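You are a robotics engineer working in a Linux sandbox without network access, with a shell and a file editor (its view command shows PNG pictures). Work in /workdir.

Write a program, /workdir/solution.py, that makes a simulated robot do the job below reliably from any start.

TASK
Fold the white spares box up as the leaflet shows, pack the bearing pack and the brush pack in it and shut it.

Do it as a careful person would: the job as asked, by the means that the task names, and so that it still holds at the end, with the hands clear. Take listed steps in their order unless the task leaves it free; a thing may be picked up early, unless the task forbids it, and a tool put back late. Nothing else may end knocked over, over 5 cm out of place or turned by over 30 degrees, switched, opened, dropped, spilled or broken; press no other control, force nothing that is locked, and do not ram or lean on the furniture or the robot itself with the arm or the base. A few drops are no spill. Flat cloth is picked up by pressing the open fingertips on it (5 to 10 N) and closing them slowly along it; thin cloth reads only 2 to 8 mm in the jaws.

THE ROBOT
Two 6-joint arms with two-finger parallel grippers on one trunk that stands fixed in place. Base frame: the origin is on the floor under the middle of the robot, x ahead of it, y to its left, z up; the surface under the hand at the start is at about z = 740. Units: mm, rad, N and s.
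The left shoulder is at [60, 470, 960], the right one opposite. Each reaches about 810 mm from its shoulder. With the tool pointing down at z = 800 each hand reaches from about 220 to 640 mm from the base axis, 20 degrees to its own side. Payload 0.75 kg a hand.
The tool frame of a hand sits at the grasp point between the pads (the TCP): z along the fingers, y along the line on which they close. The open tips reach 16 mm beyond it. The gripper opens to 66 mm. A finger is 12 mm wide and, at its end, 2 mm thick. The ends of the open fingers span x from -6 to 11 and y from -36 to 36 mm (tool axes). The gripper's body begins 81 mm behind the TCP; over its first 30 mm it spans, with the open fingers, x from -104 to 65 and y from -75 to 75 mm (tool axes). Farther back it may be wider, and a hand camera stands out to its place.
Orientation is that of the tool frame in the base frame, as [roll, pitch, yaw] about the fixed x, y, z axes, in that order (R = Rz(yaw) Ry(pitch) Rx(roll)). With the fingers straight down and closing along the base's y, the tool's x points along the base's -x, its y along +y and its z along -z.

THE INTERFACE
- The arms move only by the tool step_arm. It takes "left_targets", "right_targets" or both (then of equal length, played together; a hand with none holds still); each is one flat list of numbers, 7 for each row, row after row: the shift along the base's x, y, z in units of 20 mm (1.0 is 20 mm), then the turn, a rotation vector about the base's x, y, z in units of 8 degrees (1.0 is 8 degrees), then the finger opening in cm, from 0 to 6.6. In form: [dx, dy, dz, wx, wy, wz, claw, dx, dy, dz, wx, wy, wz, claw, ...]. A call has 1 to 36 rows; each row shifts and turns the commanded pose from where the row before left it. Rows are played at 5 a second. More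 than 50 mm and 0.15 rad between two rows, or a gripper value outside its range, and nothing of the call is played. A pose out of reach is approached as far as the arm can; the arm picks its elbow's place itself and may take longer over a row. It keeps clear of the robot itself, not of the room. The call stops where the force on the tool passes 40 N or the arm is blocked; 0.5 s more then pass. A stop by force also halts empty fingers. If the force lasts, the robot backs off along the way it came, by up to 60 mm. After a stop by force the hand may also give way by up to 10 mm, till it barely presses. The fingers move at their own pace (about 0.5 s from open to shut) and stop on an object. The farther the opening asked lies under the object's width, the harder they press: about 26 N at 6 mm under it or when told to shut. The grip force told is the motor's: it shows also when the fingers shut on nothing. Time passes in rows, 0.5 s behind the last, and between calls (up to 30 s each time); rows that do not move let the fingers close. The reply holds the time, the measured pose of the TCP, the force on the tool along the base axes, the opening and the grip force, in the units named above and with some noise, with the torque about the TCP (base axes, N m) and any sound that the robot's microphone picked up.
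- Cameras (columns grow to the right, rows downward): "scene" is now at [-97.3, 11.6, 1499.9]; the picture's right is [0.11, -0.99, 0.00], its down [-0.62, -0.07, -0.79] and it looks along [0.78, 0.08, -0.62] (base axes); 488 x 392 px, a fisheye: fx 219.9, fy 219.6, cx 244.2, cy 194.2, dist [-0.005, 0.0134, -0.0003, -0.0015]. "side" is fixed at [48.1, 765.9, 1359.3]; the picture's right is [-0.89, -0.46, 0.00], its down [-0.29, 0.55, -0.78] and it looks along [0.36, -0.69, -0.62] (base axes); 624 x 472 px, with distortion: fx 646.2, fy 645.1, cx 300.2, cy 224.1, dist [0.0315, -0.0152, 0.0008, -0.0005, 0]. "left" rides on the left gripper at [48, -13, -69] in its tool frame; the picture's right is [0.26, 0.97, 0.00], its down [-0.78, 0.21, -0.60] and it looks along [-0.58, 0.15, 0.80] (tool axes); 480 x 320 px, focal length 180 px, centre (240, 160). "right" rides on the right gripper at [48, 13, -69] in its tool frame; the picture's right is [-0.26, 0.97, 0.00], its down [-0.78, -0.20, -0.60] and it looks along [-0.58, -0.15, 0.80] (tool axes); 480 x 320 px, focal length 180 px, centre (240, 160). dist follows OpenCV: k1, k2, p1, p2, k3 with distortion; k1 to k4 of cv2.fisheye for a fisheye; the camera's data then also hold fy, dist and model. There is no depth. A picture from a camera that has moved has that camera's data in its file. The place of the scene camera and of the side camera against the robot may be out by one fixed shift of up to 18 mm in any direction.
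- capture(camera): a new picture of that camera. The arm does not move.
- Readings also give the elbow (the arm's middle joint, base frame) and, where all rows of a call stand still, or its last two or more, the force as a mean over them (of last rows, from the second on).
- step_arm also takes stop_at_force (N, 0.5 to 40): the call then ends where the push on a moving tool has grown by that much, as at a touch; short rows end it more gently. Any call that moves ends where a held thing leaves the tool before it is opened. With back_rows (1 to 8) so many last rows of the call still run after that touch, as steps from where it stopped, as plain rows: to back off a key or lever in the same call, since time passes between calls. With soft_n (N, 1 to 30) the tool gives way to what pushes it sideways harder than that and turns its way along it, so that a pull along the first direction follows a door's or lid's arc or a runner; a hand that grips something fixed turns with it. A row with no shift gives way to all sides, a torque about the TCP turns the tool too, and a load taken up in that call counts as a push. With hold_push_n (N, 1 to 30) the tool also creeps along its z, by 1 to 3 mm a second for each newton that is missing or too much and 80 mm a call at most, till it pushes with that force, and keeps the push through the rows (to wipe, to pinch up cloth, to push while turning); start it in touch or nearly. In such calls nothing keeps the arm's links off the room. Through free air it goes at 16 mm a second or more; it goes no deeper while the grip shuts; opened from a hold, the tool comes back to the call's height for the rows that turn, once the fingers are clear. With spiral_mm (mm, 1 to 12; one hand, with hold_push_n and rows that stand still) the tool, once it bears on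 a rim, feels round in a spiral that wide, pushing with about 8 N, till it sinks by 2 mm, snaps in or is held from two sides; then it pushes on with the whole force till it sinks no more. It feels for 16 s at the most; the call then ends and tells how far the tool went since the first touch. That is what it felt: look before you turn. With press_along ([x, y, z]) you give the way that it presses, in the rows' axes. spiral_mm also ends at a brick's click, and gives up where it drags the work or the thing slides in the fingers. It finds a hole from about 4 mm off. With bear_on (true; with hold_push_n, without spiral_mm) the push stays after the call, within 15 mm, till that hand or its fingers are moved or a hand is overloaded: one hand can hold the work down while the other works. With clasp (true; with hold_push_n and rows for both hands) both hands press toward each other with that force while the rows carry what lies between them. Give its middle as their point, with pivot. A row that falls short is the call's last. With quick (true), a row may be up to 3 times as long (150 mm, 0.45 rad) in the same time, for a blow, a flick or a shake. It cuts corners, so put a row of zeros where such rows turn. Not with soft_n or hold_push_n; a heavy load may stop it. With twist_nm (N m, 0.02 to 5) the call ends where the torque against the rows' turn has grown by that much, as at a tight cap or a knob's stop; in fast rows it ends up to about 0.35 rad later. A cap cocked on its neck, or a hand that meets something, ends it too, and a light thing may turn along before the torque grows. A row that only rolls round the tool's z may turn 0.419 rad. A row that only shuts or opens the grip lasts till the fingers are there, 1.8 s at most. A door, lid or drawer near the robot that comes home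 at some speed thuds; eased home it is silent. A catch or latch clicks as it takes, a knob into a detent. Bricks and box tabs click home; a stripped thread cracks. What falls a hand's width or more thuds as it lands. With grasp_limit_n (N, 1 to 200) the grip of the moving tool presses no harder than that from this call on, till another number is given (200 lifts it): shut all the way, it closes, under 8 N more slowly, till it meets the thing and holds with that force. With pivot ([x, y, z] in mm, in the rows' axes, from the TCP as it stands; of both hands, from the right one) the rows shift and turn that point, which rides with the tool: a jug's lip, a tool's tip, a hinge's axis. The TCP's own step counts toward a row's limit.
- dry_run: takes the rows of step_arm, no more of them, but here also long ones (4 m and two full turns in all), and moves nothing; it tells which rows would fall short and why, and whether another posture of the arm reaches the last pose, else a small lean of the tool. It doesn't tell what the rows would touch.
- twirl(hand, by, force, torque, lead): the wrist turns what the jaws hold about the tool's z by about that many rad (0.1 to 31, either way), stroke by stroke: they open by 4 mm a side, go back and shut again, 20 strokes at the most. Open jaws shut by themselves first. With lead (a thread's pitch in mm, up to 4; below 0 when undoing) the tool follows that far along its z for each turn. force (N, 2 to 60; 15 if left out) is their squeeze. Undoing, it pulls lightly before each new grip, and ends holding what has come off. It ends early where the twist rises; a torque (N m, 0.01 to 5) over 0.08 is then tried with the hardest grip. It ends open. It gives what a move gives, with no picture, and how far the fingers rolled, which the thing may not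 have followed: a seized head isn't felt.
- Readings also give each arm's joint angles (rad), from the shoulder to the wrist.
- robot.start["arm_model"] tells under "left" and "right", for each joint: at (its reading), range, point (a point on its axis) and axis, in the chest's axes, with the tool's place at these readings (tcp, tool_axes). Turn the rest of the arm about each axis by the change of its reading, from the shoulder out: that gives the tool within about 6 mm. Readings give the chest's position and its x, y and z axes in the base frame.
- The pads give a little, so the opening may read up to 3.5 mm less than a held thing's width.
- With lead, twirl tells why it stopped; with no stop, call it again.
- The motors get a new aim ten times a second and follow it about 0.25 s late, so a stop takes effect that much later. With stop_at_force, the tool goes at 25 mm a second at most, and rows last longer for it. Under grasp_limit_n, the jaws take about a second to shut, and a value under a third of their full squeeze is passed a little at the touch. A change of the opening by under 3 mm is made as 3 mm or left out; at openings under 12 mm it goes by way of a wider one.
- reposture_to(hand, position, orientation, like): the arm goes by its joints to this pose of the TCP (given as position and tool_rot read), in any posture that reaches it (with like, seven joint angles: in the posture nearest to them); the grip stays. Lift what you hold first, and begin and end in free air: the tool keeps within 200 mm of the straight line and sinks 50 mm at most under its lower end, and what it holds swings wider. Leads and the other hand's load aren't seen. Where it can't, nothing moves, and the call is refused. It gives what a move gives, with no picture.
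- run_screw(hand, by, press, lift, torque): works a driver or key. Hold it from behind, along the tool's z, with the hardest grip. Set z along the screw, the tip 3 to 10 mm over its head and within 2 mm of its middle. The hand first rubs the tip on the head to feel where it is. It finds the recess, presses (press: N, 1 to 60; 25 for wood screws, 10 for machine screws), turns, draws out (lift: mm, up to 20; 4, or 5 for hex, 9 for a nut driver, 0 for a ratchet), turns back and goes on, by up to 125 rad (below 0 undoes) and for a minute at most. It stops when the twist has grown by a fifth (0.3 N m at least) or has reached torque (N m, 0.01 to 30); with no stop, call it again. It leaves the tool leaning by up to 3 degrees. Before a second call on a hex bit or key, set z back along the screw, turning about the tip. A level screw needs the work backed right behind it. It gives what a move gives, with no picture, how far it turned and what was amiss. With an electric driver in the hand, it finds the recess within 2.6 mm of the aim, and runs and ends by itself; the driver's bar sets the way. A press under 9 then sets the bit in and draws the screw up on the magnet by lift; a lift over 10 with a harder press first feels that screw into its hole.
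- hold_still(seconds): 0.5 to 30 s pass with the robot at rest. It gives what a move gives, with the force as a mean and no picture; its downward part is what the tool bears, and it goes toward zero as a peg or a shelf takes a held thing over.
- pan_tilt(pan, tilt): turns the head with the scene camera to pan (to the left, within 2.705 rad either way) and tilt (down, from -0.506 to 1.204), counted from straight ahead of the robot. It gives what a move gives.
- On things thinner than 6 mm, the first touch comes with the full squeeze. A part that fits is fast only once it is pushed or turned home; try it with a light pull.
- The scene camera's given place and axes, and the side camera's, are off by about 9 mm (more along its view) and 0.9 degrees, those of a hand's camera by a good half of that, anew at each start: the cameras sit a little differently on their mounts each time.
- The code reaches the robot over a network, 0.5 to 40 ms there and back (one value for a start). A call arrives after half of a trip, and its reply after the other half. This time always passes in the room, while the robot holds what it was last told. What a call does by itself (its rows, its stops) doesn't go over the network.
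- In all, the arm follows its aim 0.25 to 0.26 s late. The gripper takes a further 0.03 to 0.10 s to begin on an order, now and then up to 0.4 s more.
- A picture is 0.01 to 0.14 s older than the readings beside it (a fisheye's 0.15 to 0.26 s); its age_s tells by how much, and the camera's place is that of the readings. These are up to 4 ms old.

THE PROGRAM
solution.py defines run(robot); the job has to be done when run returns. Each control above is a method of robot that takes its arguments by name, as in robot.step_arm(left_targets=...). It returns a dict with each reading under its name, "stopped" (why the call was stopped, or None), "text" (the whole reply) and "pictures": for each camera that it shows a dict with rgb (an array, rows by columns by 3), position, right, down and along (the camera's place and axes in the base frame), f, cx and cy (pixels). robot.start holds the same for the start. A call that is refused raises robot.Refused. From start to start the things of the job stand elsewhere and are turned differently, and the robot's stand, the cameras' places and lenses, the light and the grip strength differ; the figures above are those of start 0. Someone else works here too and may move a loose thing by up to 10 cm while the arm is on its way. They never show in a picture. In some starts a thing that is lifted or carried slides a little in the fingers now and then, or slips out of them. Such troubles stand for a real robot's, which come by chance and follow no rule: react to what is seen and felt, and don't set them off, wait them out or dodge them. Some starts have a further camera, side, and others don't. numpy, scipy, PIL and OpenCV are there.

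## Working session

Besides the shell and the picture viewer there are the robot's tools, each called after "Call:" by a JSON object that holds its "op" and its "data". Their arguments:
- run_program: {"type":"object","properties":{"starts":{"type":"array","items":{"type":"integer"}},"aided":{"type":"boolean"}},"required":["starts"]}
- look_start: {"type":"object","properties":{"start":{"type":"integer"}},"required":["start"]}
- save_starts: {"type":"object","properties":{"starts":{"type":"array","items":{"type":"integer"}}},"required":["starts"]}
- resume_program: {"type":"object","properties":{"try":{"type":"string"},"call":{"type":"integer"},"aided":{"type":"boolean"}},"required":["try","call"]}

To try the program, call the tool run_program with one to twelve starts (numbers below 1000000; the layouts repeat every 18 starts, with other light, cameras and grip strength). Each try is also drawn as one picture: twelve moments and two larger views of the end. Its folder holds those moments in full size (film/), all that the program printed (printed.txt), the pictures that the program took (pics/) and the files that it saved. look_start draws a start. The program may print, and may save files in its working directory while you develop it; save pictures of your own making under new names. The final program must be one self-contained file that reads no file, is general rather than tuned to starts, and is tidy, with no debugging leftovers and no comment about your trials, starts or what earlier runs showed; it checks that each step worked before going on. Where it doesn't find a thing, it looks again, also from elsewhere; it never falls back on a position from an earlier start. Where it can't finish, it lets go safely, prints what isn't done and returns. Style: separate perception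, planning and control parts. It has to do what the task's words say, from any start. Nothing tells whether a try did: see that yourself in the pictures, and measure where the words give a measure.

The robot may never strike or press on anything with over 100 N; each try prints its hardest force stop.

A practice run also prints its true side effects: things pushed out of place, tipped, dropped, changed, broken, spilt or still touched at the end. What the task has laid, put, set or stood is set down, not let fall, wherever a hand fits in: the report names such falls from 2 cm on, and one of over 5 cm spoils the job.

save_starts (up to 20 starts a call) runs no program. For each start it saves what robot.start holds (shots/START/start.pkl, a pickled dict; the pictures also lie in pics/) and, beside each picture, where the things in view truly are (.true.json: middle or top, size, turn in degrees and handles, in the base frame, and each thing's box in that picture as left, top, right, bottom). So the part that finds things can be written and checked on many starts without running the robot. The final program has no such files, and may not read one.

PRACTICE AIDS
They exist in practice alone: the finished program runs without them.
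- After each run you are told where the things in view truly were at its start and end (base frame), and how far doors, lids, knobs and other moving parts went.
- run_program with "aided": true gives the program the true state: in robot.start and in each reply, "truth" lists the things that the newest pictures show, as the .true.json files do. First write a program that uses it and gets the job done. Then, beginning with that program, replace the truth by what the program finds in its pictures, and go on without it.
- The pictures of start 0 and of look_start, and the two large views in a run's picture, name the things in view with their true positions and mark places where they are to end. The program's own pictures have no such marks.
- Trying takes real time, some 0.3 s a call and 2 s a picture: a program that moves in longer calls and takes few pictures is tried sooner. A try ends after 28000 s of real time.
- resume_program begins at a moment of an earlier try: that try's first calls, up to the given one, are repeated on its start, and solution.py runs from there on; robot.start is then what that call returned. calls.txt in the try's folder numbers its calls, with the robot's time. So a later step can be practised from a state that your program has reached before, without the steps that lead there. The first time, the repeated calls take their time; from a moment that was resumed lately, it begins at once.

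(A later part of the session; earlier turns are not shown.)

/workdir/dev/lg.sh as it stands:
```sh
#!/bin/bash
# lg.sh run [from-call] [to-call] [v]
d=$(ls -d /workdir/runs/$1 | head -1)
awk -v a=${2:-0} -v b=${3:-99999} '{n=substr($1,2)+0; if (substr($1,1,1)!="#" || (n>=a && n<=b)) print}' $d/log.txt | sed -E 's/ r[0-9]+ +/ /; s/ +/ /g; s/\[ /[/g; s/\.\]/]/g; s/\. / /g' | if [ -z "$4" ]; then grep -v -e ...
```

```bash
cd /workdir && dev/lg.sh 047_start31 | grep -v " fit " | cut -c1-200 | head -80
```

```text
#3 t4 >> find_blank cpu0.5 (410.4,87.2,740.0,-28.0) err [19.2 9 0 0.5] 
#33 t57 >> find_blank cpu0.5 (406.4,83.2,740.0,-28.0) err [15.2 5 0 0.5] 
#34 t57 >> calibrate_arms cpu5.7 (385.5,81.8,741.6,-27.8) err [-5.8 3.6 1.6 0.6] 
#35 t59 CHECKPOINT clear_packs call 35
#37 t59 -- carry_pack bearing pack 30.0
#51 t75 -- carry_pack brush pack 30.0
#66 t93 CHECKPOINT fold left side 86 7 call 66
#66 t93 -- lift left side
#68 t99 >> confirm left cpu0.1 (388.3,82.2,741.6,-28.1) err [-2.9 4.2 1.6 0.4] 
#80 t120 >> look cpu0.5 (386.4,81.9,741.6,-27.6) err [-6.4 5.5 1.6 0.6] L=25/25
#81 t121 CHECKPOINT clear_packs call 81
#84 t124 -- shift_box 
#86 t130 >> confirm left cpu0.1 (390.0,80.7,741.6,-28.2) err [-2.8 4.3 1.6 0 ] L=25/25
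#94 t142 >> look cpu0.3 (387.7,196.9,741.6,-28.4) err [-7.7 3.9 1.6 0.7] L=26/24
#97 t149 >> confirm right cpu0.1 (387.7,196.9,741.6,-28.4) err [-7.7 3.9 1.6 0.7] L=26/24
#103 t157 >> confirm left cpu0.1 (392.0,199.1,741.6,-29.0) err [-3.6 5.7 1.6 -0.1] L=26/24
#116 t190 >> look cpu0.8 (386.4,194.5,741.6,-29.3) err [-9.6 1.5 1.6 0.1] L=82/83 LF=-4/-3 LB=-3/-3
#117 t191 CHECKPOINT fold right side 86 7 call 117
#117 t191 -- lift right side
#118 t193 CHECKPOINT clear_packs call 118
#121 t195 -- shift_box 
#123 t199 >> confirm left cpu0.1 (392.5,195.4,741.6,-29.3) err [-3.5 2.4 1.6 0.1] L=82/83 LF=-4/-3 LB=-3/-3
#132 t214 >> look cpu0.3 (391.0,107.9,741.6,-22.5) err [-7 4.9 1.6 0.6] L=82/82 LF=-4/-3 LB=-3/-3
#133 t216 CHECKPOINT clear_packs call 133
#136 t219 -- shift_box 
#138 t225 >> confirm left cpu0.1 (394.5,106.4,741.6,-22.9) err [-3.5 3.4 1.6 0.2] L=82/82 LF=-4/-3 LB=-3/-3
#147 t238 >> look cpu0.3 (387.1,101.7,741.6,-22.2) err [-7.3 5.7 1.6 0.4] L=82/82 LF=-4/-3 LB=-3/-3
#148 t240 CHECKPOINT clear_packs call 148
#151 t243 -- shift_box 
#153 t249 >> confirm left cpu0.1 (391.2,99.4,741.6,-22.5) err [-3.2 3.4 1.6 0.1] L=82/82 LF=-4/-3 LB=-3/-3
#162 t262 >> look cpu0.3 (388.2,100.0,741.6,-22.0) err [-6.8 5.6 1.6 0.6] L=82/82 LF=-4/-3 LB=-3/-3
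#163 t264 CHECKPOINT clear_packs call 163
#166 t267 -- shift_box 
#168 t273 >> confirm left cpu0.1 (392.1,98.1,741.6,-22.3) err [-2.9 3.7 1.6 0.3] L=82/82 LF=-4/-3 LB=-3/-3
#177 t286 >> look cpu0.3 (387.3,98.8,741.6,-21.3) err [-6.7 5.8 1.6 0.2] L=82/82 LF=-4/-3 LB=-3/-3
#178 t287 CHECKPOINT clear_packs call 178
#181 t291 -- shift_box 
#183 t297 >> confirm left cpu0.1 (391.1,96.7,741.6,-21.7) err [-2.9 3.7 1.6 -0.2] L=82/82 LF=-4/-3 LB=-3/-3
#192 t310 >> look cpu0.3 (386.0,100.2,741.6,-21.3) err [-7.4 6.6 1.6 0.7] L=82/82 LF=-4/-3 LB=-3/-3
#193 t312 CHECKPOINT clear_packs call 193
#196 t315 -- shift_box 
#198 t321 >> confirm left cpu0.1 (390.3,97.8,741.6,-21.7) err [-3.1 4.2 1.6 0.3] L=82/82 LF=-4/-3 LB=-3/-3
#207 t334 >> look cpu0.3 (385.8,98.9,741.6,-21.2) err [-7.6 5.7 1.6 0.7] L=82/82 LF=-4/-3 LB=-3/-3
#207 t334 FAIL in work : the box doesn't get to its place
#207 t334 -- let_go 
#212 t343 >> look cpu0.5 (387.2,97.1,741.6,-21.2) err [-6.2 3.9 1.6 0.7] L=82/82 LF=-4/-3 LB=-4/-3
#213 t345 CHECKPOINT clear_packs call 213
#216 t349 -- shift_box 
#218 t354 >> confirm left cpu0.1 (390.0,96.1,741.6,-21.6) err [-3.4 2.9 1.6 0.3] L=82/82 LF=-4/-3 LB=-4/-3
#227 t368 >> look cpu0.3 (385.4,99.9,741.6,-21.2) err [-7.2 5.9 1.6 0.5] L=82/82 LF=-4/-3 LB=-3/-3
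#228 t369 CHECKPOINT clear_packs call 228
#231 t373 -- shift_box 
#233 t378 >> confirm left cpu0.1 (389.4,97.2,741.6,-21.7) err [-3.2 3.2 1.6 0.1] L=82/82 LF=-4/-3 LB=-3/-3
#242 t391 >> look cpu0.3 (386.0,98.8,741.6,-21.2) err [-7 5.8 1.6 0.3] L=82/82 LF=-4/-3 LB=-3/-3
#243 t393 CHECKPOINT clear_packs call 243
#246 t396 -- shift_box 
#248 t402 >> confirm left cpu0.1 (390.0,96.3,741.6,-21.8) err [-3 3.3 1.6 -0.3] L=82/82 LF=-4/-3 LB=-3/-3
#257 t416 >> look cpu0.3 (386.0,98.7,741.6,-21.2) err [-7 5.7 1.6 0.3] L=82/82 LF=-4/-3 LB=-3/-3
#258 t417 CHECKPOINT clear_packs call 258
#261 t421 -- shift_box 
#263 t427 >> confirm left cpu0.1 (389.8,96.4,741.6,-21.6) err [-3.2 3.4 1.6 -0.1] L=82/82 LF=-4/-3 LB=-3/-3
#272 t440 >> look cpu0.3 (385.0,97.9,741.6,-20.6) err [-7.2 5.1 1.6 0.6] L=82/82 LF=-4/-3 LB=-3/-3 R=1/0
#273 t441 CHECKPOINT clear_packs call 273
#276 t445 -- shift_box 
#278 t450 >> confirm left cpu0.1 (389.2,95.6,741.6,-21.0) err [-3 2.8 1.6 0.2] L=82/82 LF=-4/-3 LB=-3/-3 R=1/0
#287 t463 >> look cpu0.3 (385.5,98.5,741.6,-20.6) err [-6.3 5.3 1.6 0.6] L=82/82 LF=-4/-3 LB=-3/-3
#288 t465 CHECKPOINT clear_packs call 288
#291 t468 -- shift_box 
#293 t474 >> confirm left cpu0.1 (388.5,96.5,741.6,-20.9) err [-3.3 3.3 1.6 0.3] L=82/82 LF=-4/-3 LB=-3/-3
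#302 t487 >> look cpu0.3 (384.6,99.3,741.6,-20.5) err [-6.6 5.5 1.6 0.7] L=82/82 LF=-4/-3 LB=-3/-3
#302 t487 FAIL in work : the box doesn't get to its place
#302 t487 -- let_go 
#307 t496 >> look cpu0.4 (385.7,97.9,741.6,-20.6) err [-5.5 4.1 1.6 0.6] L=82/82 LF=-4/-3 LB=-4/-3
#308 t498 CHECKPOINT clear_packs call 308
#311 t502 -- shift_box 
#313 t507 >> confirm left cpu0.1 (388.0,96.7,741.6,-21.0) err [-3.2 2.9 1.6 0.2] L=82/82 LF=-4/-3 LB=-4/-3
#322 t520 >> look cpu0.3 (383.9,99.7,741.6,-20.6) err [-6.3 4.9 1.6 0.6] L=82/82 LF=-4/-3 LB=-4/-3
#323 t522 CHECKPOINT clear_packs call 323
#326 t525 -- shift_box 
#328 t531 >> confirm left cpu0.1 (386.8,98.0,741.6,-21.0) err [-3.4 3.2 1.6 0.2] L=82/82 LF=-4/-3 LB=-4/-3
```

```bash
cd /workdir && dev/lg.sh 047_start31 117 178 v | grep -v " fit " | cut -c1-200
```

```text
#117 t191 CHECKPOINT fold right side 86 7 call 117
#117 t191 -- lift right side
#117 t191 -- work 
#118 t193 CHECKPOINT clear_packs call 118
#119 t195 free l tip[-174.7 135.3 238.9] lag[1.3 -1.6 -3.5] F[-3 -1 -2] w66.0 | 
#120 t195 >> locate_pack bearing pack cpu0.1 -> (321.7,-375.1,740.0,0.9) (386.4,194.5,741.6,-29.3) err [-9.6 1.5 1.6 0.1] L=82/83 LF=-4/-3 LB=-3/-3
#121 t195 >> locate_pack brush pack cpu0.1 -> (461.2,-375.1,740.0,-0.1) (386.4,194.5,741.6,-29.3) err [-9.6 1.5 1.6 0.1] L=82/83 LF=-4/-3 LB=-3/-3
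#121 t195 -- shift_box 
#122 t199 free l tip[1.2 39.6 86.2] lag[1.2 -0.4 1.7] F[-4 1 0] w66.0 | 
#123 t199 >> confirm left cpu0.1 (392.5,195.4,741.6,-29.3) err [-3.5 2.4 1.6 0.1] L=82/83 LF=-4/-3 LB=-3/-3
#124 t200 free l tip[-2.1 39.8 20.4] lag[-2.1 -0.2 -0.1] F[2 -1 2] w66.0 | 
#125 t201 free l tip[-0.8 40.8 9 ] lag[-0.8 0.8 -0.5] F[1 0 2] w66.0 | 
#126 t202 TOUCH l tip[-3 41.1 1.6] lag[-3 1.1 -2.9] F[-1 -1 9] w65.8 | L=83 LB=-3 LF=-3 
#127 t203 TOUCH l tip[-2.9 41.1 1.3] lag[-2.9 1.1 -3.2] F[-0 -1 18] w65.8 | L=83 LB=-3 LF=-3 
#128 t206 TOUCH l tip[45.8 -50.9 1.7] lag[-0.2 3 -2.8] F[-7 8 15] w66.0 | L=82 LB=-3 LF=-3 
#129 t208 free l tip[44.5 -53.1 92.5] lag[-1.4 0.8 -2 ] F[-0 0 -3] w66.0 | 
#130 t211 free l tip[-106.5 314.9 242.9] lag[-0.4 0.8 0.5] F[4 -1 1] w66.0 | 
#131 t214 free r tip[-77.6 -76.9 186.4] lag[-0.8 -2.7 -0.9] F[-3 -5 0] w66.0 | 
#132 t214 >> look cpu0.3 (391.0,107.9,741.6,-22.5) err [-7 4.9 1.6 0.6] L=82/82 LF=-4/-3 LB=-3/-3
#133 t216 CHECKPOINT clear_packs call 133
#134 t219 free r tip[110.3 -502.8 243.7] lag[-0.2 1.3 1.3] F[3 3 0] w66.0 | 
#135 t219 >> locate_pack bearing pack cpu0.1 -> (321.7,-375.1,740.0,0.5) (391.0,107.9,741.6,-22.5) err [-7 4.9 1.6 0.6] L=82/82 LF=-4/-3 LB=-3/-3
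#136 t219 >> locate_pack brush pack cpu0.1 -> (461.4,-375.7,740.0,-2.2) (391.0,107.9,741.6,-22.5) err [-7 4.9 1.6 0.6] L=82/82 LF=-4/-3 LB=-3/-3
#136 t219 -- shift_box 
#137 t225 free l tip[0.1 39.6 84.1] lag[0.1 -0.4 -0.4] F[-5 3 0] w66.0 | 
#138 t225 >> confirm left cpu0.1 (394.5,106.4,741.6,-22.9) err [-3.5 3.4 1.6 0.2] L=82/82 LF=-4/-3 LB=-3/-3
#139 t226 free l tip[-2.3 40.5 19.6] lag[-2.3 0.5 -0.9] F[1 -1 2] w66.0 | 
#140 t227 free l tip[-2.2 41.2 7.7] lag[-2.2 1.2 -1.8] F[-0 -1 2] w66.0 | 
#141 t228 TOUCH l tip[-1.4 41.4 2 ] lag[-1.4 1.4 -2.5] F[-2 1 10] w65.5 | L=82 LB=-3 LF=-3 
#142 t229 TOUCH l tip[-1.1 41.4 1.7] lag[-1.1 1.4 -2.8] F[-1 1 21] w65.1 | L=82 LB=-3 LF=-3 
#143 t230 TOUCH l tip[2 19.6 2 ] lag[0.2 0.4 -2.5] F[-3 6 9] w66.0 | L=82 LB=-3 LF=-3 
#144 t232 free l tip[4.6 18 95.9] lag[2.8 -1.2 1.4] F[-0 0 -3] w66.0 | 
#145 t235 free l tip[-102.1 314.3 242 ] lag[3.3 -1.6 -0.4] F[4 -1 1] w66.0 | 
#146 t238 free r tip[-75 -76.9 185.6] lag[0.9 -2.1 -1.7] F[-1 -5 0] w66.0 | 
#147 t238 >> look cpu0.3 (387.1,101.7,741.6,-22.2) err [-7.3 5.7 1.6 0.4] L=82/82 LF=-4/-3 LB=-3/-3
#148 t240 CHECKPOINT clear_packs call 148
#149 t243 free r tip[105.5 -495.3 242.3] lag[-3.1 2.2 -0.1] F[3 3 0] w66.0 | 
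#150 t243 >> locate_pack bearing pack cpu0.1 -> (321.0,-375.2,740.0,0.8) (387.1,101.7,741.6,-22.2) err [-7.1 5.9 1.6 0.5] L=82/82 LF=-4/-3 LB=-3/-3
#151 t243 >> locate_pack brush pack cpu0.1 -> (461.2,-375.8,740.0,-2.3) (387.1,101.7,741.6,-22.2) err [-7.1 5.9 1.6 0.5] L=82/82 LF=-4/-3 LB=-3/-3
#151 t243 -- shift_box 
#152 t249 free l tip[-0.6 40.5 85.1] lag[-0.6 0.5 0.6] F[-5 2 1] w66.0 | 
#153 t249 >> confirm left cpu0.1 (391.2,99.4,741.6,-22.5) err [-3.2 3.4 1.6 0.1] L=82/82 LF=-4/-3 LB=-3/-3
#154 t250 free l tip[-4.7 40.5 20.9] lag[-4.7 0.5 0.4] F[-3 1 1] w66.0 | 
#155 t251 free l tip[-1.6 40.1 8.3] lag[-1.6 0.1 -1.2] F[-1 0 1] w66.0 | 
#156 t252 TOUCH l tip[-2.9 40.9 2.1] lag[-2.9 0.9 -2.4] F[-4 1 9] w65.5 | L=82 LB=-3 LF=-3 
#157 t253 TOUCH l tip[-2.4 40.9 1.7] lag[-2.4 0.9 -2.8] F[-7 1 20] w64.9 | L=82 LB=-3 LF=-3 
#158 t254 TOUCH l tip[3.5 26 2 ] lag[0.4 -0.4 -2.5] F[-8 8 15] w65.8 | L=82 LB=-3 LF=-3 
#159 t256 free l tip[5.4 25 94 ] lag[2.2 -1.4 -0.5] F[-1 -0 -2] w66.0 | 
#160 t259 free l tip[-104.5 316 243.8] lag[1.2 -0.9 1.4] F[3 -2 0] w66.0 | 
#161 t262 free r tip[-74.9 -77.6 187.9] lag[1.3 -3.1 0.6] F[-4 -4 0] w66.0 | 
#162 t262 >> look cpu0.3 (388.2,100.0,741.6,-22.0) err [-6.8 5.6 1.6 0.6] L=82/82 LF=-4/-3 LB=-3/-3
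#163 t264 CHECKPOINT clear_packs call 163
#164 t267 free r tip[104.5 -495.6 242.5] lag[-0.7 1.1 0.1] F[4 3 0] w66.0 | 
#165 t267 >> locate_pack bearing pack cpu0.1 -> (321.6,-375.1,740.0,0.6) (388.2,100.0,741.6,-22.0) err [-6.8 5.5 1.6 0.6] L=82/82 LF=-4/-3 LB=-3/-3
#166 t267 >> locate_pack brush pack cpu0.1 -> (461.0,-375.7,740.0,-0.4) (388.2,100.0,741.6,-22.0) err [-6.8 5.5 1.6 0.6] L=82/82 LF=-4/-3 LB=-3/-3
#166 t267 -- shift_box 
#167 t273 free l tip[-0.2 39.6 82.4] lag[-0.2 -0.4 -2.1] F[-6 4 1] w66.0 | 
#168 t273 >> confirm left cpu0.1 (392.1,98.1,741.6,-22.3) err [-2.9 3.7 1.6 0.3] L=82/82 LF=-4/-3 LB=-3/-3
#169 t274 free l tip[-1.9 41 20.4] lag[-1.9 1 -0.1] F[-1 1 3] w66.0 | 
#170 t275 free l tip[-1.8 41.3 7.8] lag[-1.8 1.3 -1.7] F[-3 1 2] w66.0 | 
#171 t276 TOUCH l tip[0.3 41.2 1.9] lag[0.3 1.2 -2.6] F[1 -1 10] w65.8 | L=82 LB=-3 LF=-3 
#172 t277 TOUCH l tip[0.6 41.2 1.5] lag[0.6 1.2 -3 ] F[2 -1 21] w65.3 | L=82 LB=-3 LF=-3 
#173 t278 TOUCH l tip[3.8 27.8 1.6] lag[2.2 0.2 -2.9] F[-1 5 10] w66.0 | L=82 LB=-3 LF=-3 
#174 t280 free l tip[4 27.2 95.6] lag[2.4 -0.4 1.1] F[-0 0 -2] w66.0 | 
#175 t282 free l tip[-100.6 314.7 245.4] lag[5 -1.7 3 ] F[4 -1 0] w66.0 | 
#176 t286 free r tip[-75.1 -76.2 187.1] lag[1.1 -1.6 -0.2] F[-2 -4 -0] w66.0 | 
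#177 t286 >> look cpu0.3 (387.3,98.8,741.6,-21.3) err [-6.7 5.8 1.6 0.2] L=82/82 LF=-4/-3 LB=-3/-3
#178 t287 CHECKPOINT clear_packs call 178
```

```bash
cd /workdir && for r in 20 24 30; do echo == $r; dev/lg.sh 047_start$r | grep -v " fit " | grep -e FAIL -e '!!' -e CHECKPOINT -e shift_box -e ' end ' | grep -v clear_packs | cut -c1-170; done
```

```text
== 20
#67 t91 CHECKPOINT fold left side 86 7 call 67
#70 t92 -- shift_box 
#117 t175 -- shift_box 
#149 t231 CHECKPOINT fold right side 86 7 call 149
#206 t344 -- shift_box 
#230 t385 CHECKPOINT fold_ear left front ear 89 call 230
#253 t440 CHECKPOINT fold_ear right front ear 89 call 253
#275 t488 CHECKPOINT fold_ear left back ear 92 call 275
#296 t536 CHECKPOINT fold_ear right back ear 92 call 296
#300 t540 -- shift_box 
#332 t607 CHECKPOINT fold_front call 332
#354 t652 !! stopped in row 3 (right hand): the held thing left the tool; the commanded pose is now the measured one
#355 t654 !! stopped in row 2 (right hand): the held thing left the tool; the commanded pose is now the measured one
#355 t654 FAIL in work : a move was stopped
#469 t944 -- shift_box 
#505 t1004 !! heard: click, click
#513 t1017 CHECKPOINT fold lid flap 69 7 call 513
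#532 t1053 -- shift_box 
#562 t1116 CHECKPOINT fold left lid wing 93 4 call 562
#598 t1189 CHECKPOINT fold right lid wing 93 4 call 598
#630 t1241 -- shift_box 
#678 t1338 CHECKPOINT fold_back_wall call 678
#683 t1350 -- shift_box 
#727 t1470 CHECKPOINT pack bearing pack call 727
#748 t1510 CHECKPOINT pack brush pack call 748
#769 t1545 CHECKPOINT shut call 769
#841 t1784 >> end (382.2,-42.0,738.6,1.0) err [-5.4 -5.4 -1.4 -0.7] F=90/90 T=87/80 I=92/100 B=81/88 D=101/94 K=88/85 L=90/91 LW=94/96 LF=90/90 LB=91/90 R=89/90 RW=95/96 
== 24
#66 t97 CHECKPOINT fold left side 86 7 call 66
#69 t98 -- shift_box 
#76 t108 !! stopped in row 6 (left hand): the force on the tool passed its limit at 40 N (the readings are from after the stop); the commanded pose is now the measured on
#85 t124 -- shift_box 
#133 t209 CHECKPOINT fold right side 86 7 call 133
#174 t291 -- shift_box 
#199 t333 CHECKPOINT fold_ear left front ear 89 call 199
#221 t379 CHECKPOINT fold_ear right front ear 89 call 221
#243 t429 CHECKPOINT fold_ear left back ear 92 call 243
#264 t476 CHECKPOINT fold_ear right back ear 92 call 264
#268 t481 -- shift_box 
#299 t541 CHECKPOINT fold_front call 299
#320 t584 !! stopped in row 8 (right hand): the held thing left the tool; the commanded pose is now the measured one
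#322 t588 !! stopped in row 3 (right hand): the held thing left the tool; the commanded pose is now the measured one
#360 t660 -- shift_box 
#401 t729 !! heard: click, click
#409 t741 CHECKPOINT fold lid flap 69 7 call 409
#428 t777 -- shift_box 
#458 t840 CHECKPOINT fold left lid wing 93 4 call 458
#495 t914 CHECKPOINT fold right lid wing 93 4 call 495
#558 t1063 CHECKPOINT fold_back_wall call 558
#563 t1074 -- shift_box 
#604 t1180 CHECKPOINT pack bearing pack call 604
#618 t1212 !! stopped in row 4 (right hand): the held thing left the tool; the commanded pose is now the measured one
#618 t1212 FAIL in carry_pack bearing pack 75.0 : a move was stopped
#645 t1261 CHECKPOINT pack brush pack call 645
#666 t1296 CHECKPOINT shut call 666
#690 t1364 >> end (386.6,-33.2,740.1,-0.0) err [3.5 -2.5 0.1 -0.1] F=90/90 T=87/78 I=92/101 B=84/88 D=92/94 K=88/85 L=90/91 LW=91/91 LF=90/90 LB=85/90 R=89/90 RW=102/100 
== 30
#67 t93 CHECKPOINT fold left side 86 7 call 67
#86 t124 -- shift_box 
#118 t180 CHECKPOINT fold right side 86 7 call 118
#161 t270 -- shift_box 
#186 t314 CHECKPOINT fold_ear left front ear 89 call 186
#208 t364 CHECKPOINT fold_ear right front ear 89 call 208
#235 t435 CHECKPOINT fold_ear left back ear 92 call 235
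#258 t490 CHECKPOINT fold_ear right back ear 92 call 258
#262 t495 -- shift_box 
#294 t562 CHECKPOINT fold_front call 294
#327 t626 !! heard: click, click
#335 t638 CHECKPOINT fold lid flap 69 7 call 335
#354 t674 -- shift_box 
#384 t737 CHECKPOINT fold left lid wing 93 4 call 384
#420 t810 CHECKPOINT fold right lid wing 93 4 call 420
#458 t888 CHECKPOINT fold_back_wall call 458
#463 t899 -- shift_box 
#507 t1018 CHECKPOINT pack bearing pack call 507
#519 t1043 !! stopped in row 6 (right hand): the held thing left the tool; the commanded pose is now the measured one
#519 t1043 FAIL in carry_pack bearing pack 75.0 : a move was stopped
#546 t1092 CHECKPOINT pack brush pack call 546
#567 t1126 CHECKPOINT shut call 567
#591 t1196 >> end (386.5,-33.8,738.7,-1.0) err [-4.9 -2.4 -1.3 0.1] F=90/90 T=87/77 I=92/102 B=81/88 D=98/92 K=88/88 L=90/91 LW=96/98 LF=90/90 LB=89/90 R=89/90 RW=95/95 R
```

```bash
cd /workdir && for r in 047_start20 047_start24 047_start30 047_start21 045_start0 045_start12 045_start3 045_start7; do echo == $r; dev/lg.sh $r 0 200 v | grep -v " fit " | awk '/shift_box/{p=1} p&&(/TOUCH|confirm|look|!!/){print} p&&/>> look/{p=0}' | cut -c1-150 | head -24; done
```

```text
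== 047_start20
#72 t95 >> confirm left cpu0.1 (393.2,144.0,738.6,32.5) err [-2.4 -3 -1.4 -0.5] 
#75 t98 TOUCH l tip[-0.6 41.6 4.8] lag[-0.6 1.6 0.3] F[-0 6 16] w66.0 | 
#76 t99 TOUCH l tip[-0.6 41.5 4.7] lag[-0.6 1.5 0.2] F[-0 6 20] w66.0 | 
#77 t101 TOUCH l tip[-15.7 -26.3 5.6] lag[-0.8 -4.7 1.1] F[-0 9 12] w66.0 | 
#81 t109 >> look cpu0.3 (418.7,80.7,738.6,33.0) err [-1.3 -3.3 -1.4 -0.5] 
#119 t178 >> confirm left cpu0.1 (423.3,84.4,738.6,32.5) err [-2.5 -3.2 -1.4 -0.6] L=23/23
#122 t181 TOUCH l tip[-1.3 40.4 5.4] lag[-1.3 0.4 0.9] F[-1 2 12] w66.0 | L=23 
#123 t182 TOUCH l tip[-1.3 40.4 5.2] lag[-1.3 0.4 0.7] F[0 0 20] w66.0 | L=23 
#124 t184 TOUCH l tip[-34 -27.6 5.9] lag[2.2 -1.2 1.4] F[2 13 15] w65.3 | L=23 
#128 t192 >> look cpu0.3 (433.7,8.6,738.6,31.7) err [-1.1 -3.6 -1.4 -0.5] L=23/23
== 047_start24
#71 t102 >> confirm left cpu0.1 (327.7,183.0,740.1,12.3) err [6.7 1.4 0.1 0.1] 
#74 t105 TOUCH l tip[-0.8 40.5 3.1] lag[-0.8 0.5 -1.4] F[1 -2 6] w66.0 | 
#75 t106 TOUCH l tip[-0.5 40.7 3 ] lag[-0.5 0.7 -1.5] F[-1 -0 19] w65.8 | 
#76 t108 !! stopped in row 6 (left hand): the force on the tool passed its limit at 40 N (the readings are from after the stop); the commanded pose is
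#76 t108 TOUCH l tip[14.3 17 3.1] lag[0 0 0] F[0 -2 7] w65.5 | F=1 STOPPED
#77 t109 TOUCH l tip[14.1 17 3.2] lag[-0.2 0 0.1] F[1 -3 4] w65.8 | F=1 
#81 t118 >> look cpu0.3 (345.9,163.3,740.1,13.3) err [5.3 1.5 0.1 0.4] 
#87 t128 >> confirm left cpu0.1 (347.4,163.5,740.1,13.0) err [6.8 1.7 0.1 0.1] 
#90 t131 TOUCH l tip[-0.5 42.1 3 ] lag[-0.5 2.1 -1.5] F[0 -1 9] w65.8 | F=1 
#91 t132 TOUCH l tip[-0.2 42 2.8] lag[-0.2 2 -1.7] F[-1 1 23] w65.8 | F=1 
#92 t135 TOUCH l tip[51.2 -54.7 3.2] lag[2.1 -2.6 -1.3] F[-5 8 12] w65.8 | 
#96 t143 >> look cpu0.3 (415.5,84.0,740.1,13.5) err [4.9 2.4 0.1 0.4] 
#176 t295 >> confirm left cpu0.1 (426.1,86.5,740.1,15.7) err [6.9 1.3 0.1 0.1] L=85/84 LF=-1/-1 LB=-1/-1 R=82/83 RF=-1/-1 RB=-1/-1
#178 t298 TOUCH l tip[-80.8 -1 30.1] lag[0.7 -1 0.1] F[-1 5 2] w1.9 | L=89 R=82 LF=-1 RF=-1 LB=-1 RB=-1 
#179 t300 TOUCH l tip[-132 -79.5 31 ] lag[1.6 2.1 -0 ] F[-1 9 1] w1.9 | L=89 R=82 LF=-1 RF=-1 LB=-1 RB=-1 
#180 t302 TOUCH l tip[-132 -81.5 31.8] lag[1.6 0.1 1.8] F[-2 8 1] w33.6 | L=84 R=82 LF=-1 RF=-1 LB=-1 RB=-1 
#184 t310 >> look cpu0.3 (401.9,-24.5,740.1,1.2) err [5.3 2.3 0.1 0.4] L=84/84 LF=-1/-1 LB=-2/-1 R=83/82 RF=-1/-1 RB=-1/-1
== 047_start30
#88 t127 >> confirm left cpu0.1 (426.7,135.0,738.7,28.0) err [-5.1 -1 -1.3 0.1] L=23/22
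#91 t130 TOUCH l tip[-0.1 41.1 5.9] lag[-0.1 1.1 1.4] F[2 -1 20] w65.9 | L=22 
#92 t131 TOUCH l tip[-0.3 41.1 6 ] lag[-0.3 1.1 1.5] F[2 1 18] w65.9 | L=22 
#93 t134 TOUCH l tip[-52.9 -62.8 6.9] lag[-1.6 -4.9 2.4] F[-1 10 8] w65.5 | L=22 
#97 t142 >> look cpu0.3 (431.9,23.5,738.7,28.6) err [-2.9 -0.1 -1.3 0.4] L=22/22
#163 t274 >> confirm left cpu0.1 (430.5,26.1,738.7,27.3) err [-4.1 -1.3 -1.3 -0 ] L=82/82 LF=-2/-1 LB=-1/-1 R=86/87 RF=-7/-12 RB=-11/-12
#165 t277 TOUCH l tip[-81.9 0.5 29.5] lag[-0.4 0.5 -0.5] F[-1 9 2] w2.1 | RB=-12 R=86 LB=-1 L=89 RF=-12 LF=-1 
#166 t278 TOUCH l tip[-124.5 -0.8 30.2] lag[2.4 -0.7 -0.8] F[1 -10 -1] w2.1 | RB=-12 R=86 LB=-1 L=89 RF=-12 LF=-1 
#167 t279 TOUCH l tip[-126.7 -0.6 29.8] lag[0.2 -0.6 -0.2] F[-0 -1 -0] w34.0 | RB=-12 R=86 LB=-1 L=82 RF=-12 LF=-1 
#171 t287 >> look cpu0.3 (403.9,-30.4,738.7,1.7) err [-2.5 -0.2 -1.3 0.2] L=82/82 LF=-2/-1 LB=-1/-1 R=86/86 RF=-10/-12 RB=-12/-12
== 047_start21
#129 t209 >> confirm left cpu0.1 (444.2,97.1,740.3,-9.2) err [3 1.1 0.3 0.7] L=95/96 LF=-2/-43 LB=-7/-39
#132 t212 TOUCH l tip[-1.1 39.7 2.6] lag[-1.1 -0.3 -1.9] F[1 0 17] w65.8 | L=96 LF=-43 LB=-39 
#133 t213 TOUCH l tip[-1.1 39.7 2.6] lag[-1.1 -0.3 -1.9] F[-1 1 16] w65.8 | L=96 LF=-43 LB=-39 
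#134 t215 TOUCH l tip[-53.7 18.9 2.9] lag[2.2 1.3 -1.6] F[9 1 12] w66.0 | L=94 LF=-43 LB=-39 
#137 t219 >> look cpu0.3 (389.1,85.5,740.3,-10.1) err [1.1 1.5 0.3 1.2] L=93/94 LF=-3/-43 LB=-1/-39
#158 t259 >> confirm left cpu0.1 (386.0,85.1,740.3,-9.6) err [2.8 -0.3 0.3 0.6] L=94/94 LF=-3/-43 LB=-1/-39 R=16/17
#161 t262 TOUCH l tip[-2 39.6 2.7] lag[-2 -0.4 -1.8] F[-2 -1 15] w65.5 | L=94 LF=-43 LB=-39 R=17 
#162 t263 TOUCH l tip[-2 39.6 2.7] lag[-2 -0.4 -1.8] F[-2 -0 17] w65.5 | L=94 LF=-43 LB=-39 R=17 
#163 t265 TOUCH l tip[42.2 63 2.7] lag[0.1 1.4 -1.8] F[-6 -0 8] w66.0 | L=94 LF=-42 LB=-39 R=17 
#166 t269 >> look cpu0.3 (428.2,100.7,740.3,-8.9) err [-0.2 1.7 0.3 0.8] L=94/94 LF=-4/-42 LB=-1/-39 R=17/17
#194 t332 >> confirm left cpu0.1 (427.5,103.2,740.3,-6.0) err [2.5 0.2 0.3 1 ] L=94/94 LF=-4/-42 LB=-1/-39 R=79/80 RF=-2/-1 RB=-2/-1
#196 t334 TOUCH l tip[-80.6 -0.3 29.1] lag[0.9 -0.3 -0.9] F[-1 -0 2] w2.1 | L=90 LF=-42 LB=-39 R=80 RF=-1 RB=-1 
#197 t337 TOUCH l tip[-92.9 -142.8 32.3] lag[0.7 0.4 1.3] F[-4 7 1] w2.1 | L=89 LF=-42 LB=-39 R=80 RF=-1 RB=-1 
#198 t338 TOUCH l tip[-92.2 -144.2 31.4] lag[1.4 -0.9 1.4] F[-6 8 0] w34.3 | L=89 LF=-42 LB=-39 R=80 RF=-1 RB=-1 
== 045_start0
#107 t171 >> confirm left cpu0.1 (432.4,116.9,741.5,-11.4) err [-2.4 -1.9 1.5 -0.4] L=84/85 LF=-7/-7 LB=-7/-7
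#110 t174 TOUCH l tip[-1.4 41 3.2] lag[-1.4 1 -1.3] F[-4 2 13] w65.5 | L=85 LB=-7 LF=-7 
#111 t175 TOUCH l tip[-1.2 41 3.1] lag[-1.2 1 -1.4] F[-3 1 17] w65.5 | L=85 LB=-7 LF=-7 
#112 t176 TOUCH l tip[-32.7 2 3 ] lag[5.6 2.8 -1.5] F[8 4 18] w65.5 | L=84 LB=-7 F=1 LF=-7 
#115 t181 >> look cpu0.2 (392.6,86.7,741.5,-11.4) err [-4.4 -0.3 1.5 -0.1] L=83/84 LF=-7/-7 LB=-7/-7
#152 t251 >> confirm left cpu0.1 (383.0,89.8,741.5,-10.5) err [-2.8 -2.2 1.5 -0.4] L=84/84 LF=-7/-7 LB=-7/-7 R=27/27
#155 t254 TOUCH l tip[-0.9 40.4 2.9] lag[-0.9 0.4 -1.6] F[-0 -1 12] w65.5 | L=84 LB=-7 LF=-7 R=27 
#156 t255 TOUCH l tip[-0.8 40.4 2.8] lag[-0.8 0.4 -1.7] F[1 -1 21] w65.5 | L=84 LB=-7 LF=-7 R=27 
#157 t257 TOUCH l tip[34.6 114.6 2.7] lag[-0.5 -1.9 -1.8] F[2 -7 14] w65.8 | L=84 LB=-7 LF=-7 R=27 
#160 t262 >> look cpu0.2 (426.7,153.5,741.5,-9.7) err [-3.9 -1.1 1.5 -0.2] L=83/84 LF=-8/-7 LB=-7/-7 R=26/27
#187 t323 >> confirm left cpu0.1 (423.2,154.1,741.5,-7.4) err [-2.8 -2.7 1.5 -0.2] L=84/84 LF=-8/-7 LB=-7/-7 R=81/81 RF=-7/-1 RB=-2/-1
#189 t325 TOUCH l tip[-81.4 -0.6 29.7] lag[0.1 -0.6 -0.3] F[-3 3 1] w1.8 | L=90 LB=-7 LF=-7 R=81 RB=-1 RF=-1 
#190 t329 TOUCH l tip[-77.7 -193.6 32.4] lag[1.3 1.5 1.4] F[-6 8 1] w1.8 | L=89 LB=-7 LF=-7 R=81 RB=-1 RF=-1 
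#191 t330 TOUCH l tip[-77.5 -195.3 31.8] lag[1.5 -0.2 1.8] F[-1 4 1] w33.9 | L=85 LB=-7 LF=-7 R=81 RB=-1 RF=-1 
#195 t338 >> look cpu0.2 (402.4,-24.7,741.5,1.0) err [-4 -1.1 1.5 -0.1] L=84/85 LF=-8/-7 LB=-7/-7 R=81/81 RF=-4/-1 RB=-1/-1
== 045_start12
#100 t149 >> confirm left cpu0.1 (421.6,135.9,739.0,27.0) err [-5.8 0.7 -1 0.1] L=22/22
#103 t152 TOUCH l tip[-0.2 40.6 5.9] lag[-0.2 0.6 1.4] F[0 3 13] w65.7 | L=22 
#104 t153 TOUCH l tip[-0.2 40.5 5.7] lag[-0.2 0.5 1.2] F[-1 5 22] w65.7 | L=22 
#105 t156 TOUCH l tip[-36.5 -54.6 6.6] lag[2.2 -5.5 2.1] F[0 10 10] w65.4 | L=22 
#109 t164 >> look cpu0.2 (435.4,33.5,739.0,26.3) err [-3.6 0.1 -1 0.3] L=23/22
#175 t295 >> confirm left cpu0.1 (431.8,29.2,739.0,25.4) err [-4.4 -1.8 -1 -0 ] L=84/84 LF=-4/-4 LB=-4/-4 R=85/86 RF=-7/-10 RB=-9/-10
#177 t298 TOUCH l tip[-80.3 0.1 28.1] lag[1.2 0.1 -1.9] F[-1 8 1] w1.7 | LF=-4 L=89 LB=-4 R=86 RB=-10 RF=-10 
#178 t300 TOUCH l tip[-126.3 -9 30.1] lag[3.4 -3 -0.9] F[-1 10 1] w1.7 | LF=-4 L=89 LB=-4 R=86 RB=-10 RF=-10 
#179 t301 TOUCH l tip[-127.3 -9.6 30.5] lag[2.5 -3.5 0.5] F[0 4 1] w33.8 | LF=-4 L=84 LB=-4 R=86 RB=-10 RF=-10 
#183 t309 >> look cpu0.2 (405.0,-31.8,739.0,0.8) err [-2.6 -0.2 -1 0.4] L=84/84 LF=-4/-4 LB=-4/-4 R=86/86 RF=-8/-10 RB=-10/-10
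== 045_start3
#108 t167 >> confirm left cpu0.1 (434.9,99.8,741.0,-7.7) err [2.7 -0.2 1 0.8] L=84/84 LF=-6/-6 LB=-7/-6
#111 t170 TOUCH l tip[-1 41.6 2.7] lag[-1 1.6 -1.8] F[-3 2 11] w65.4 | L=84 LF=-6 LB=-6 
#112 t171 TOUCH l tip[-1 41.6 2.6] lag[-1 1.6 -1.9] F[-1 2 19] w65.4 | L=84 LF=-6 LB=-6 
#113 t173 TOUCH l tip[-44.6 20.7 2.8] lag[3.6 2.8 -1.7] F[10 2 15] w66.1 | L=83 LF=-6 LB=-6 
#116 t177 >> look cpu0.2 (388.8,86.0,741.0,-7.8) err [1.4 0.8 1 1 ] L=83/83 LF=-7/-6 LB=-6/-6
#158 t260 >> confirm left cpu0.1 (382.4,89.0,741.0,-4.9) err [2.4 -1 1 0.8] L=84/83 LF=-7/-6 LB=-6/-6 R=81/82 RF=-1/-1 RB=-1/-1
#160 t263 TOUCH l tip[-81.1 0.1 30.3] lag[0.4 0.1 0.3] F[-3 3 2] w1.9 | L=90 LF=-6 RF=-1 LB=-6 R=82 RB=-1 
#161 t266 TOUCH l tip[-51.6 -124.2 31.4] lag[1.4 -0.1 0.4] F[-4 9 2] w1.9 | L=90 LF=-6 RF=-1 LB=-6 R=82 RB=-1 
#162 t267 TOUCH l tip[-52.9 -125.5 30.2] lag[0.1 -1.4 0.2] F[-4 8 0] w33.8 | L=84 LF=-6 RF=-1 LB=-6 R=82 RB=-1 
#166 t275 >> look cpu0.2 (402.8,-30.5,741.0,0.5) err [4.8 0.9 1 1 ] L=84/84 LF=-6/-6 LB=-6/-6 R=82/82 RF=-1/-1 RB=-1/-1
== 045_start7
#111 t170 >> confirm left cpu0.1 (480.1,79.8,739.0,12.2) err [0.5 2.2 -1 -0.3] L=84/85 LF=-7/-7 LB=-8/-7
#114 t173 TOUCH l tip[-0.5 40.4 4.8] lag[-0.5 0.4 0.3] F[-1 3 13] w65.8 | LF=-7 LB=-7 L=85 
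#115 t174 TOUCH l tip[-0.4 40.4 4.5] lag[-0.4 0.4 0 ] F[-5 7 18] w65.8 | LF=-7 LB=-7 L=85 
#116 t176 TOUCH l tip[-77.2 62.5 5.1] lag[0.8 0.2 0.6] F[7 -5 7] w66.1 | LF=-7 LB=-7 L=84 
#120 t184 >> look cpu0.2 (403.9,83.0,739.0,9.5) err [1.7 2.2 -1 0.4] L=83/84 LF=-7/-7 LB=-8/-7
#163 t269 >> confirm left cpu0.1 (396.6,85.0,739.0,11.5) err [0.2 1 -1 -0.1] L=84/84 LF=-8/-7 LB=-6/-7 R=83/84 RF=-5/-4 RB=-4/-4
#165 t272 TOUCH l tip[-80.5 -0.3 29.5] lag[1 -0.3 -0.5] F[-3 6 1] w1.7 | LF=-7 LB=-7 L=89 RF=-4 RB=-4 R=84 
#166 t274 TOUCH l tip[-98.3 -99.4 32.9] lag[1.7 0.4 1.9] F[-3 10 1] w1.7 | LF=-7 LB=-7 L=89 RF=-4 RB=-4 R=84 
#167 t275 TOUCH l tip[-99.4 -100.5 30.7] lag[0.7 -0.6 0.7] F[-3 8 1] w33.9 | LF=-7 LB=-7 L=85 RF=-4 RB=-4 R=84 
#171 t284 >> look cpu0.2 (402.9,-31.4,739.0,1.3) err [1.5 2.2 -1 0.2] L=85/85 LF=-8/-7 LB=-7/-7 R=84/84 RF=-4/-4 RB=-4/-4
```

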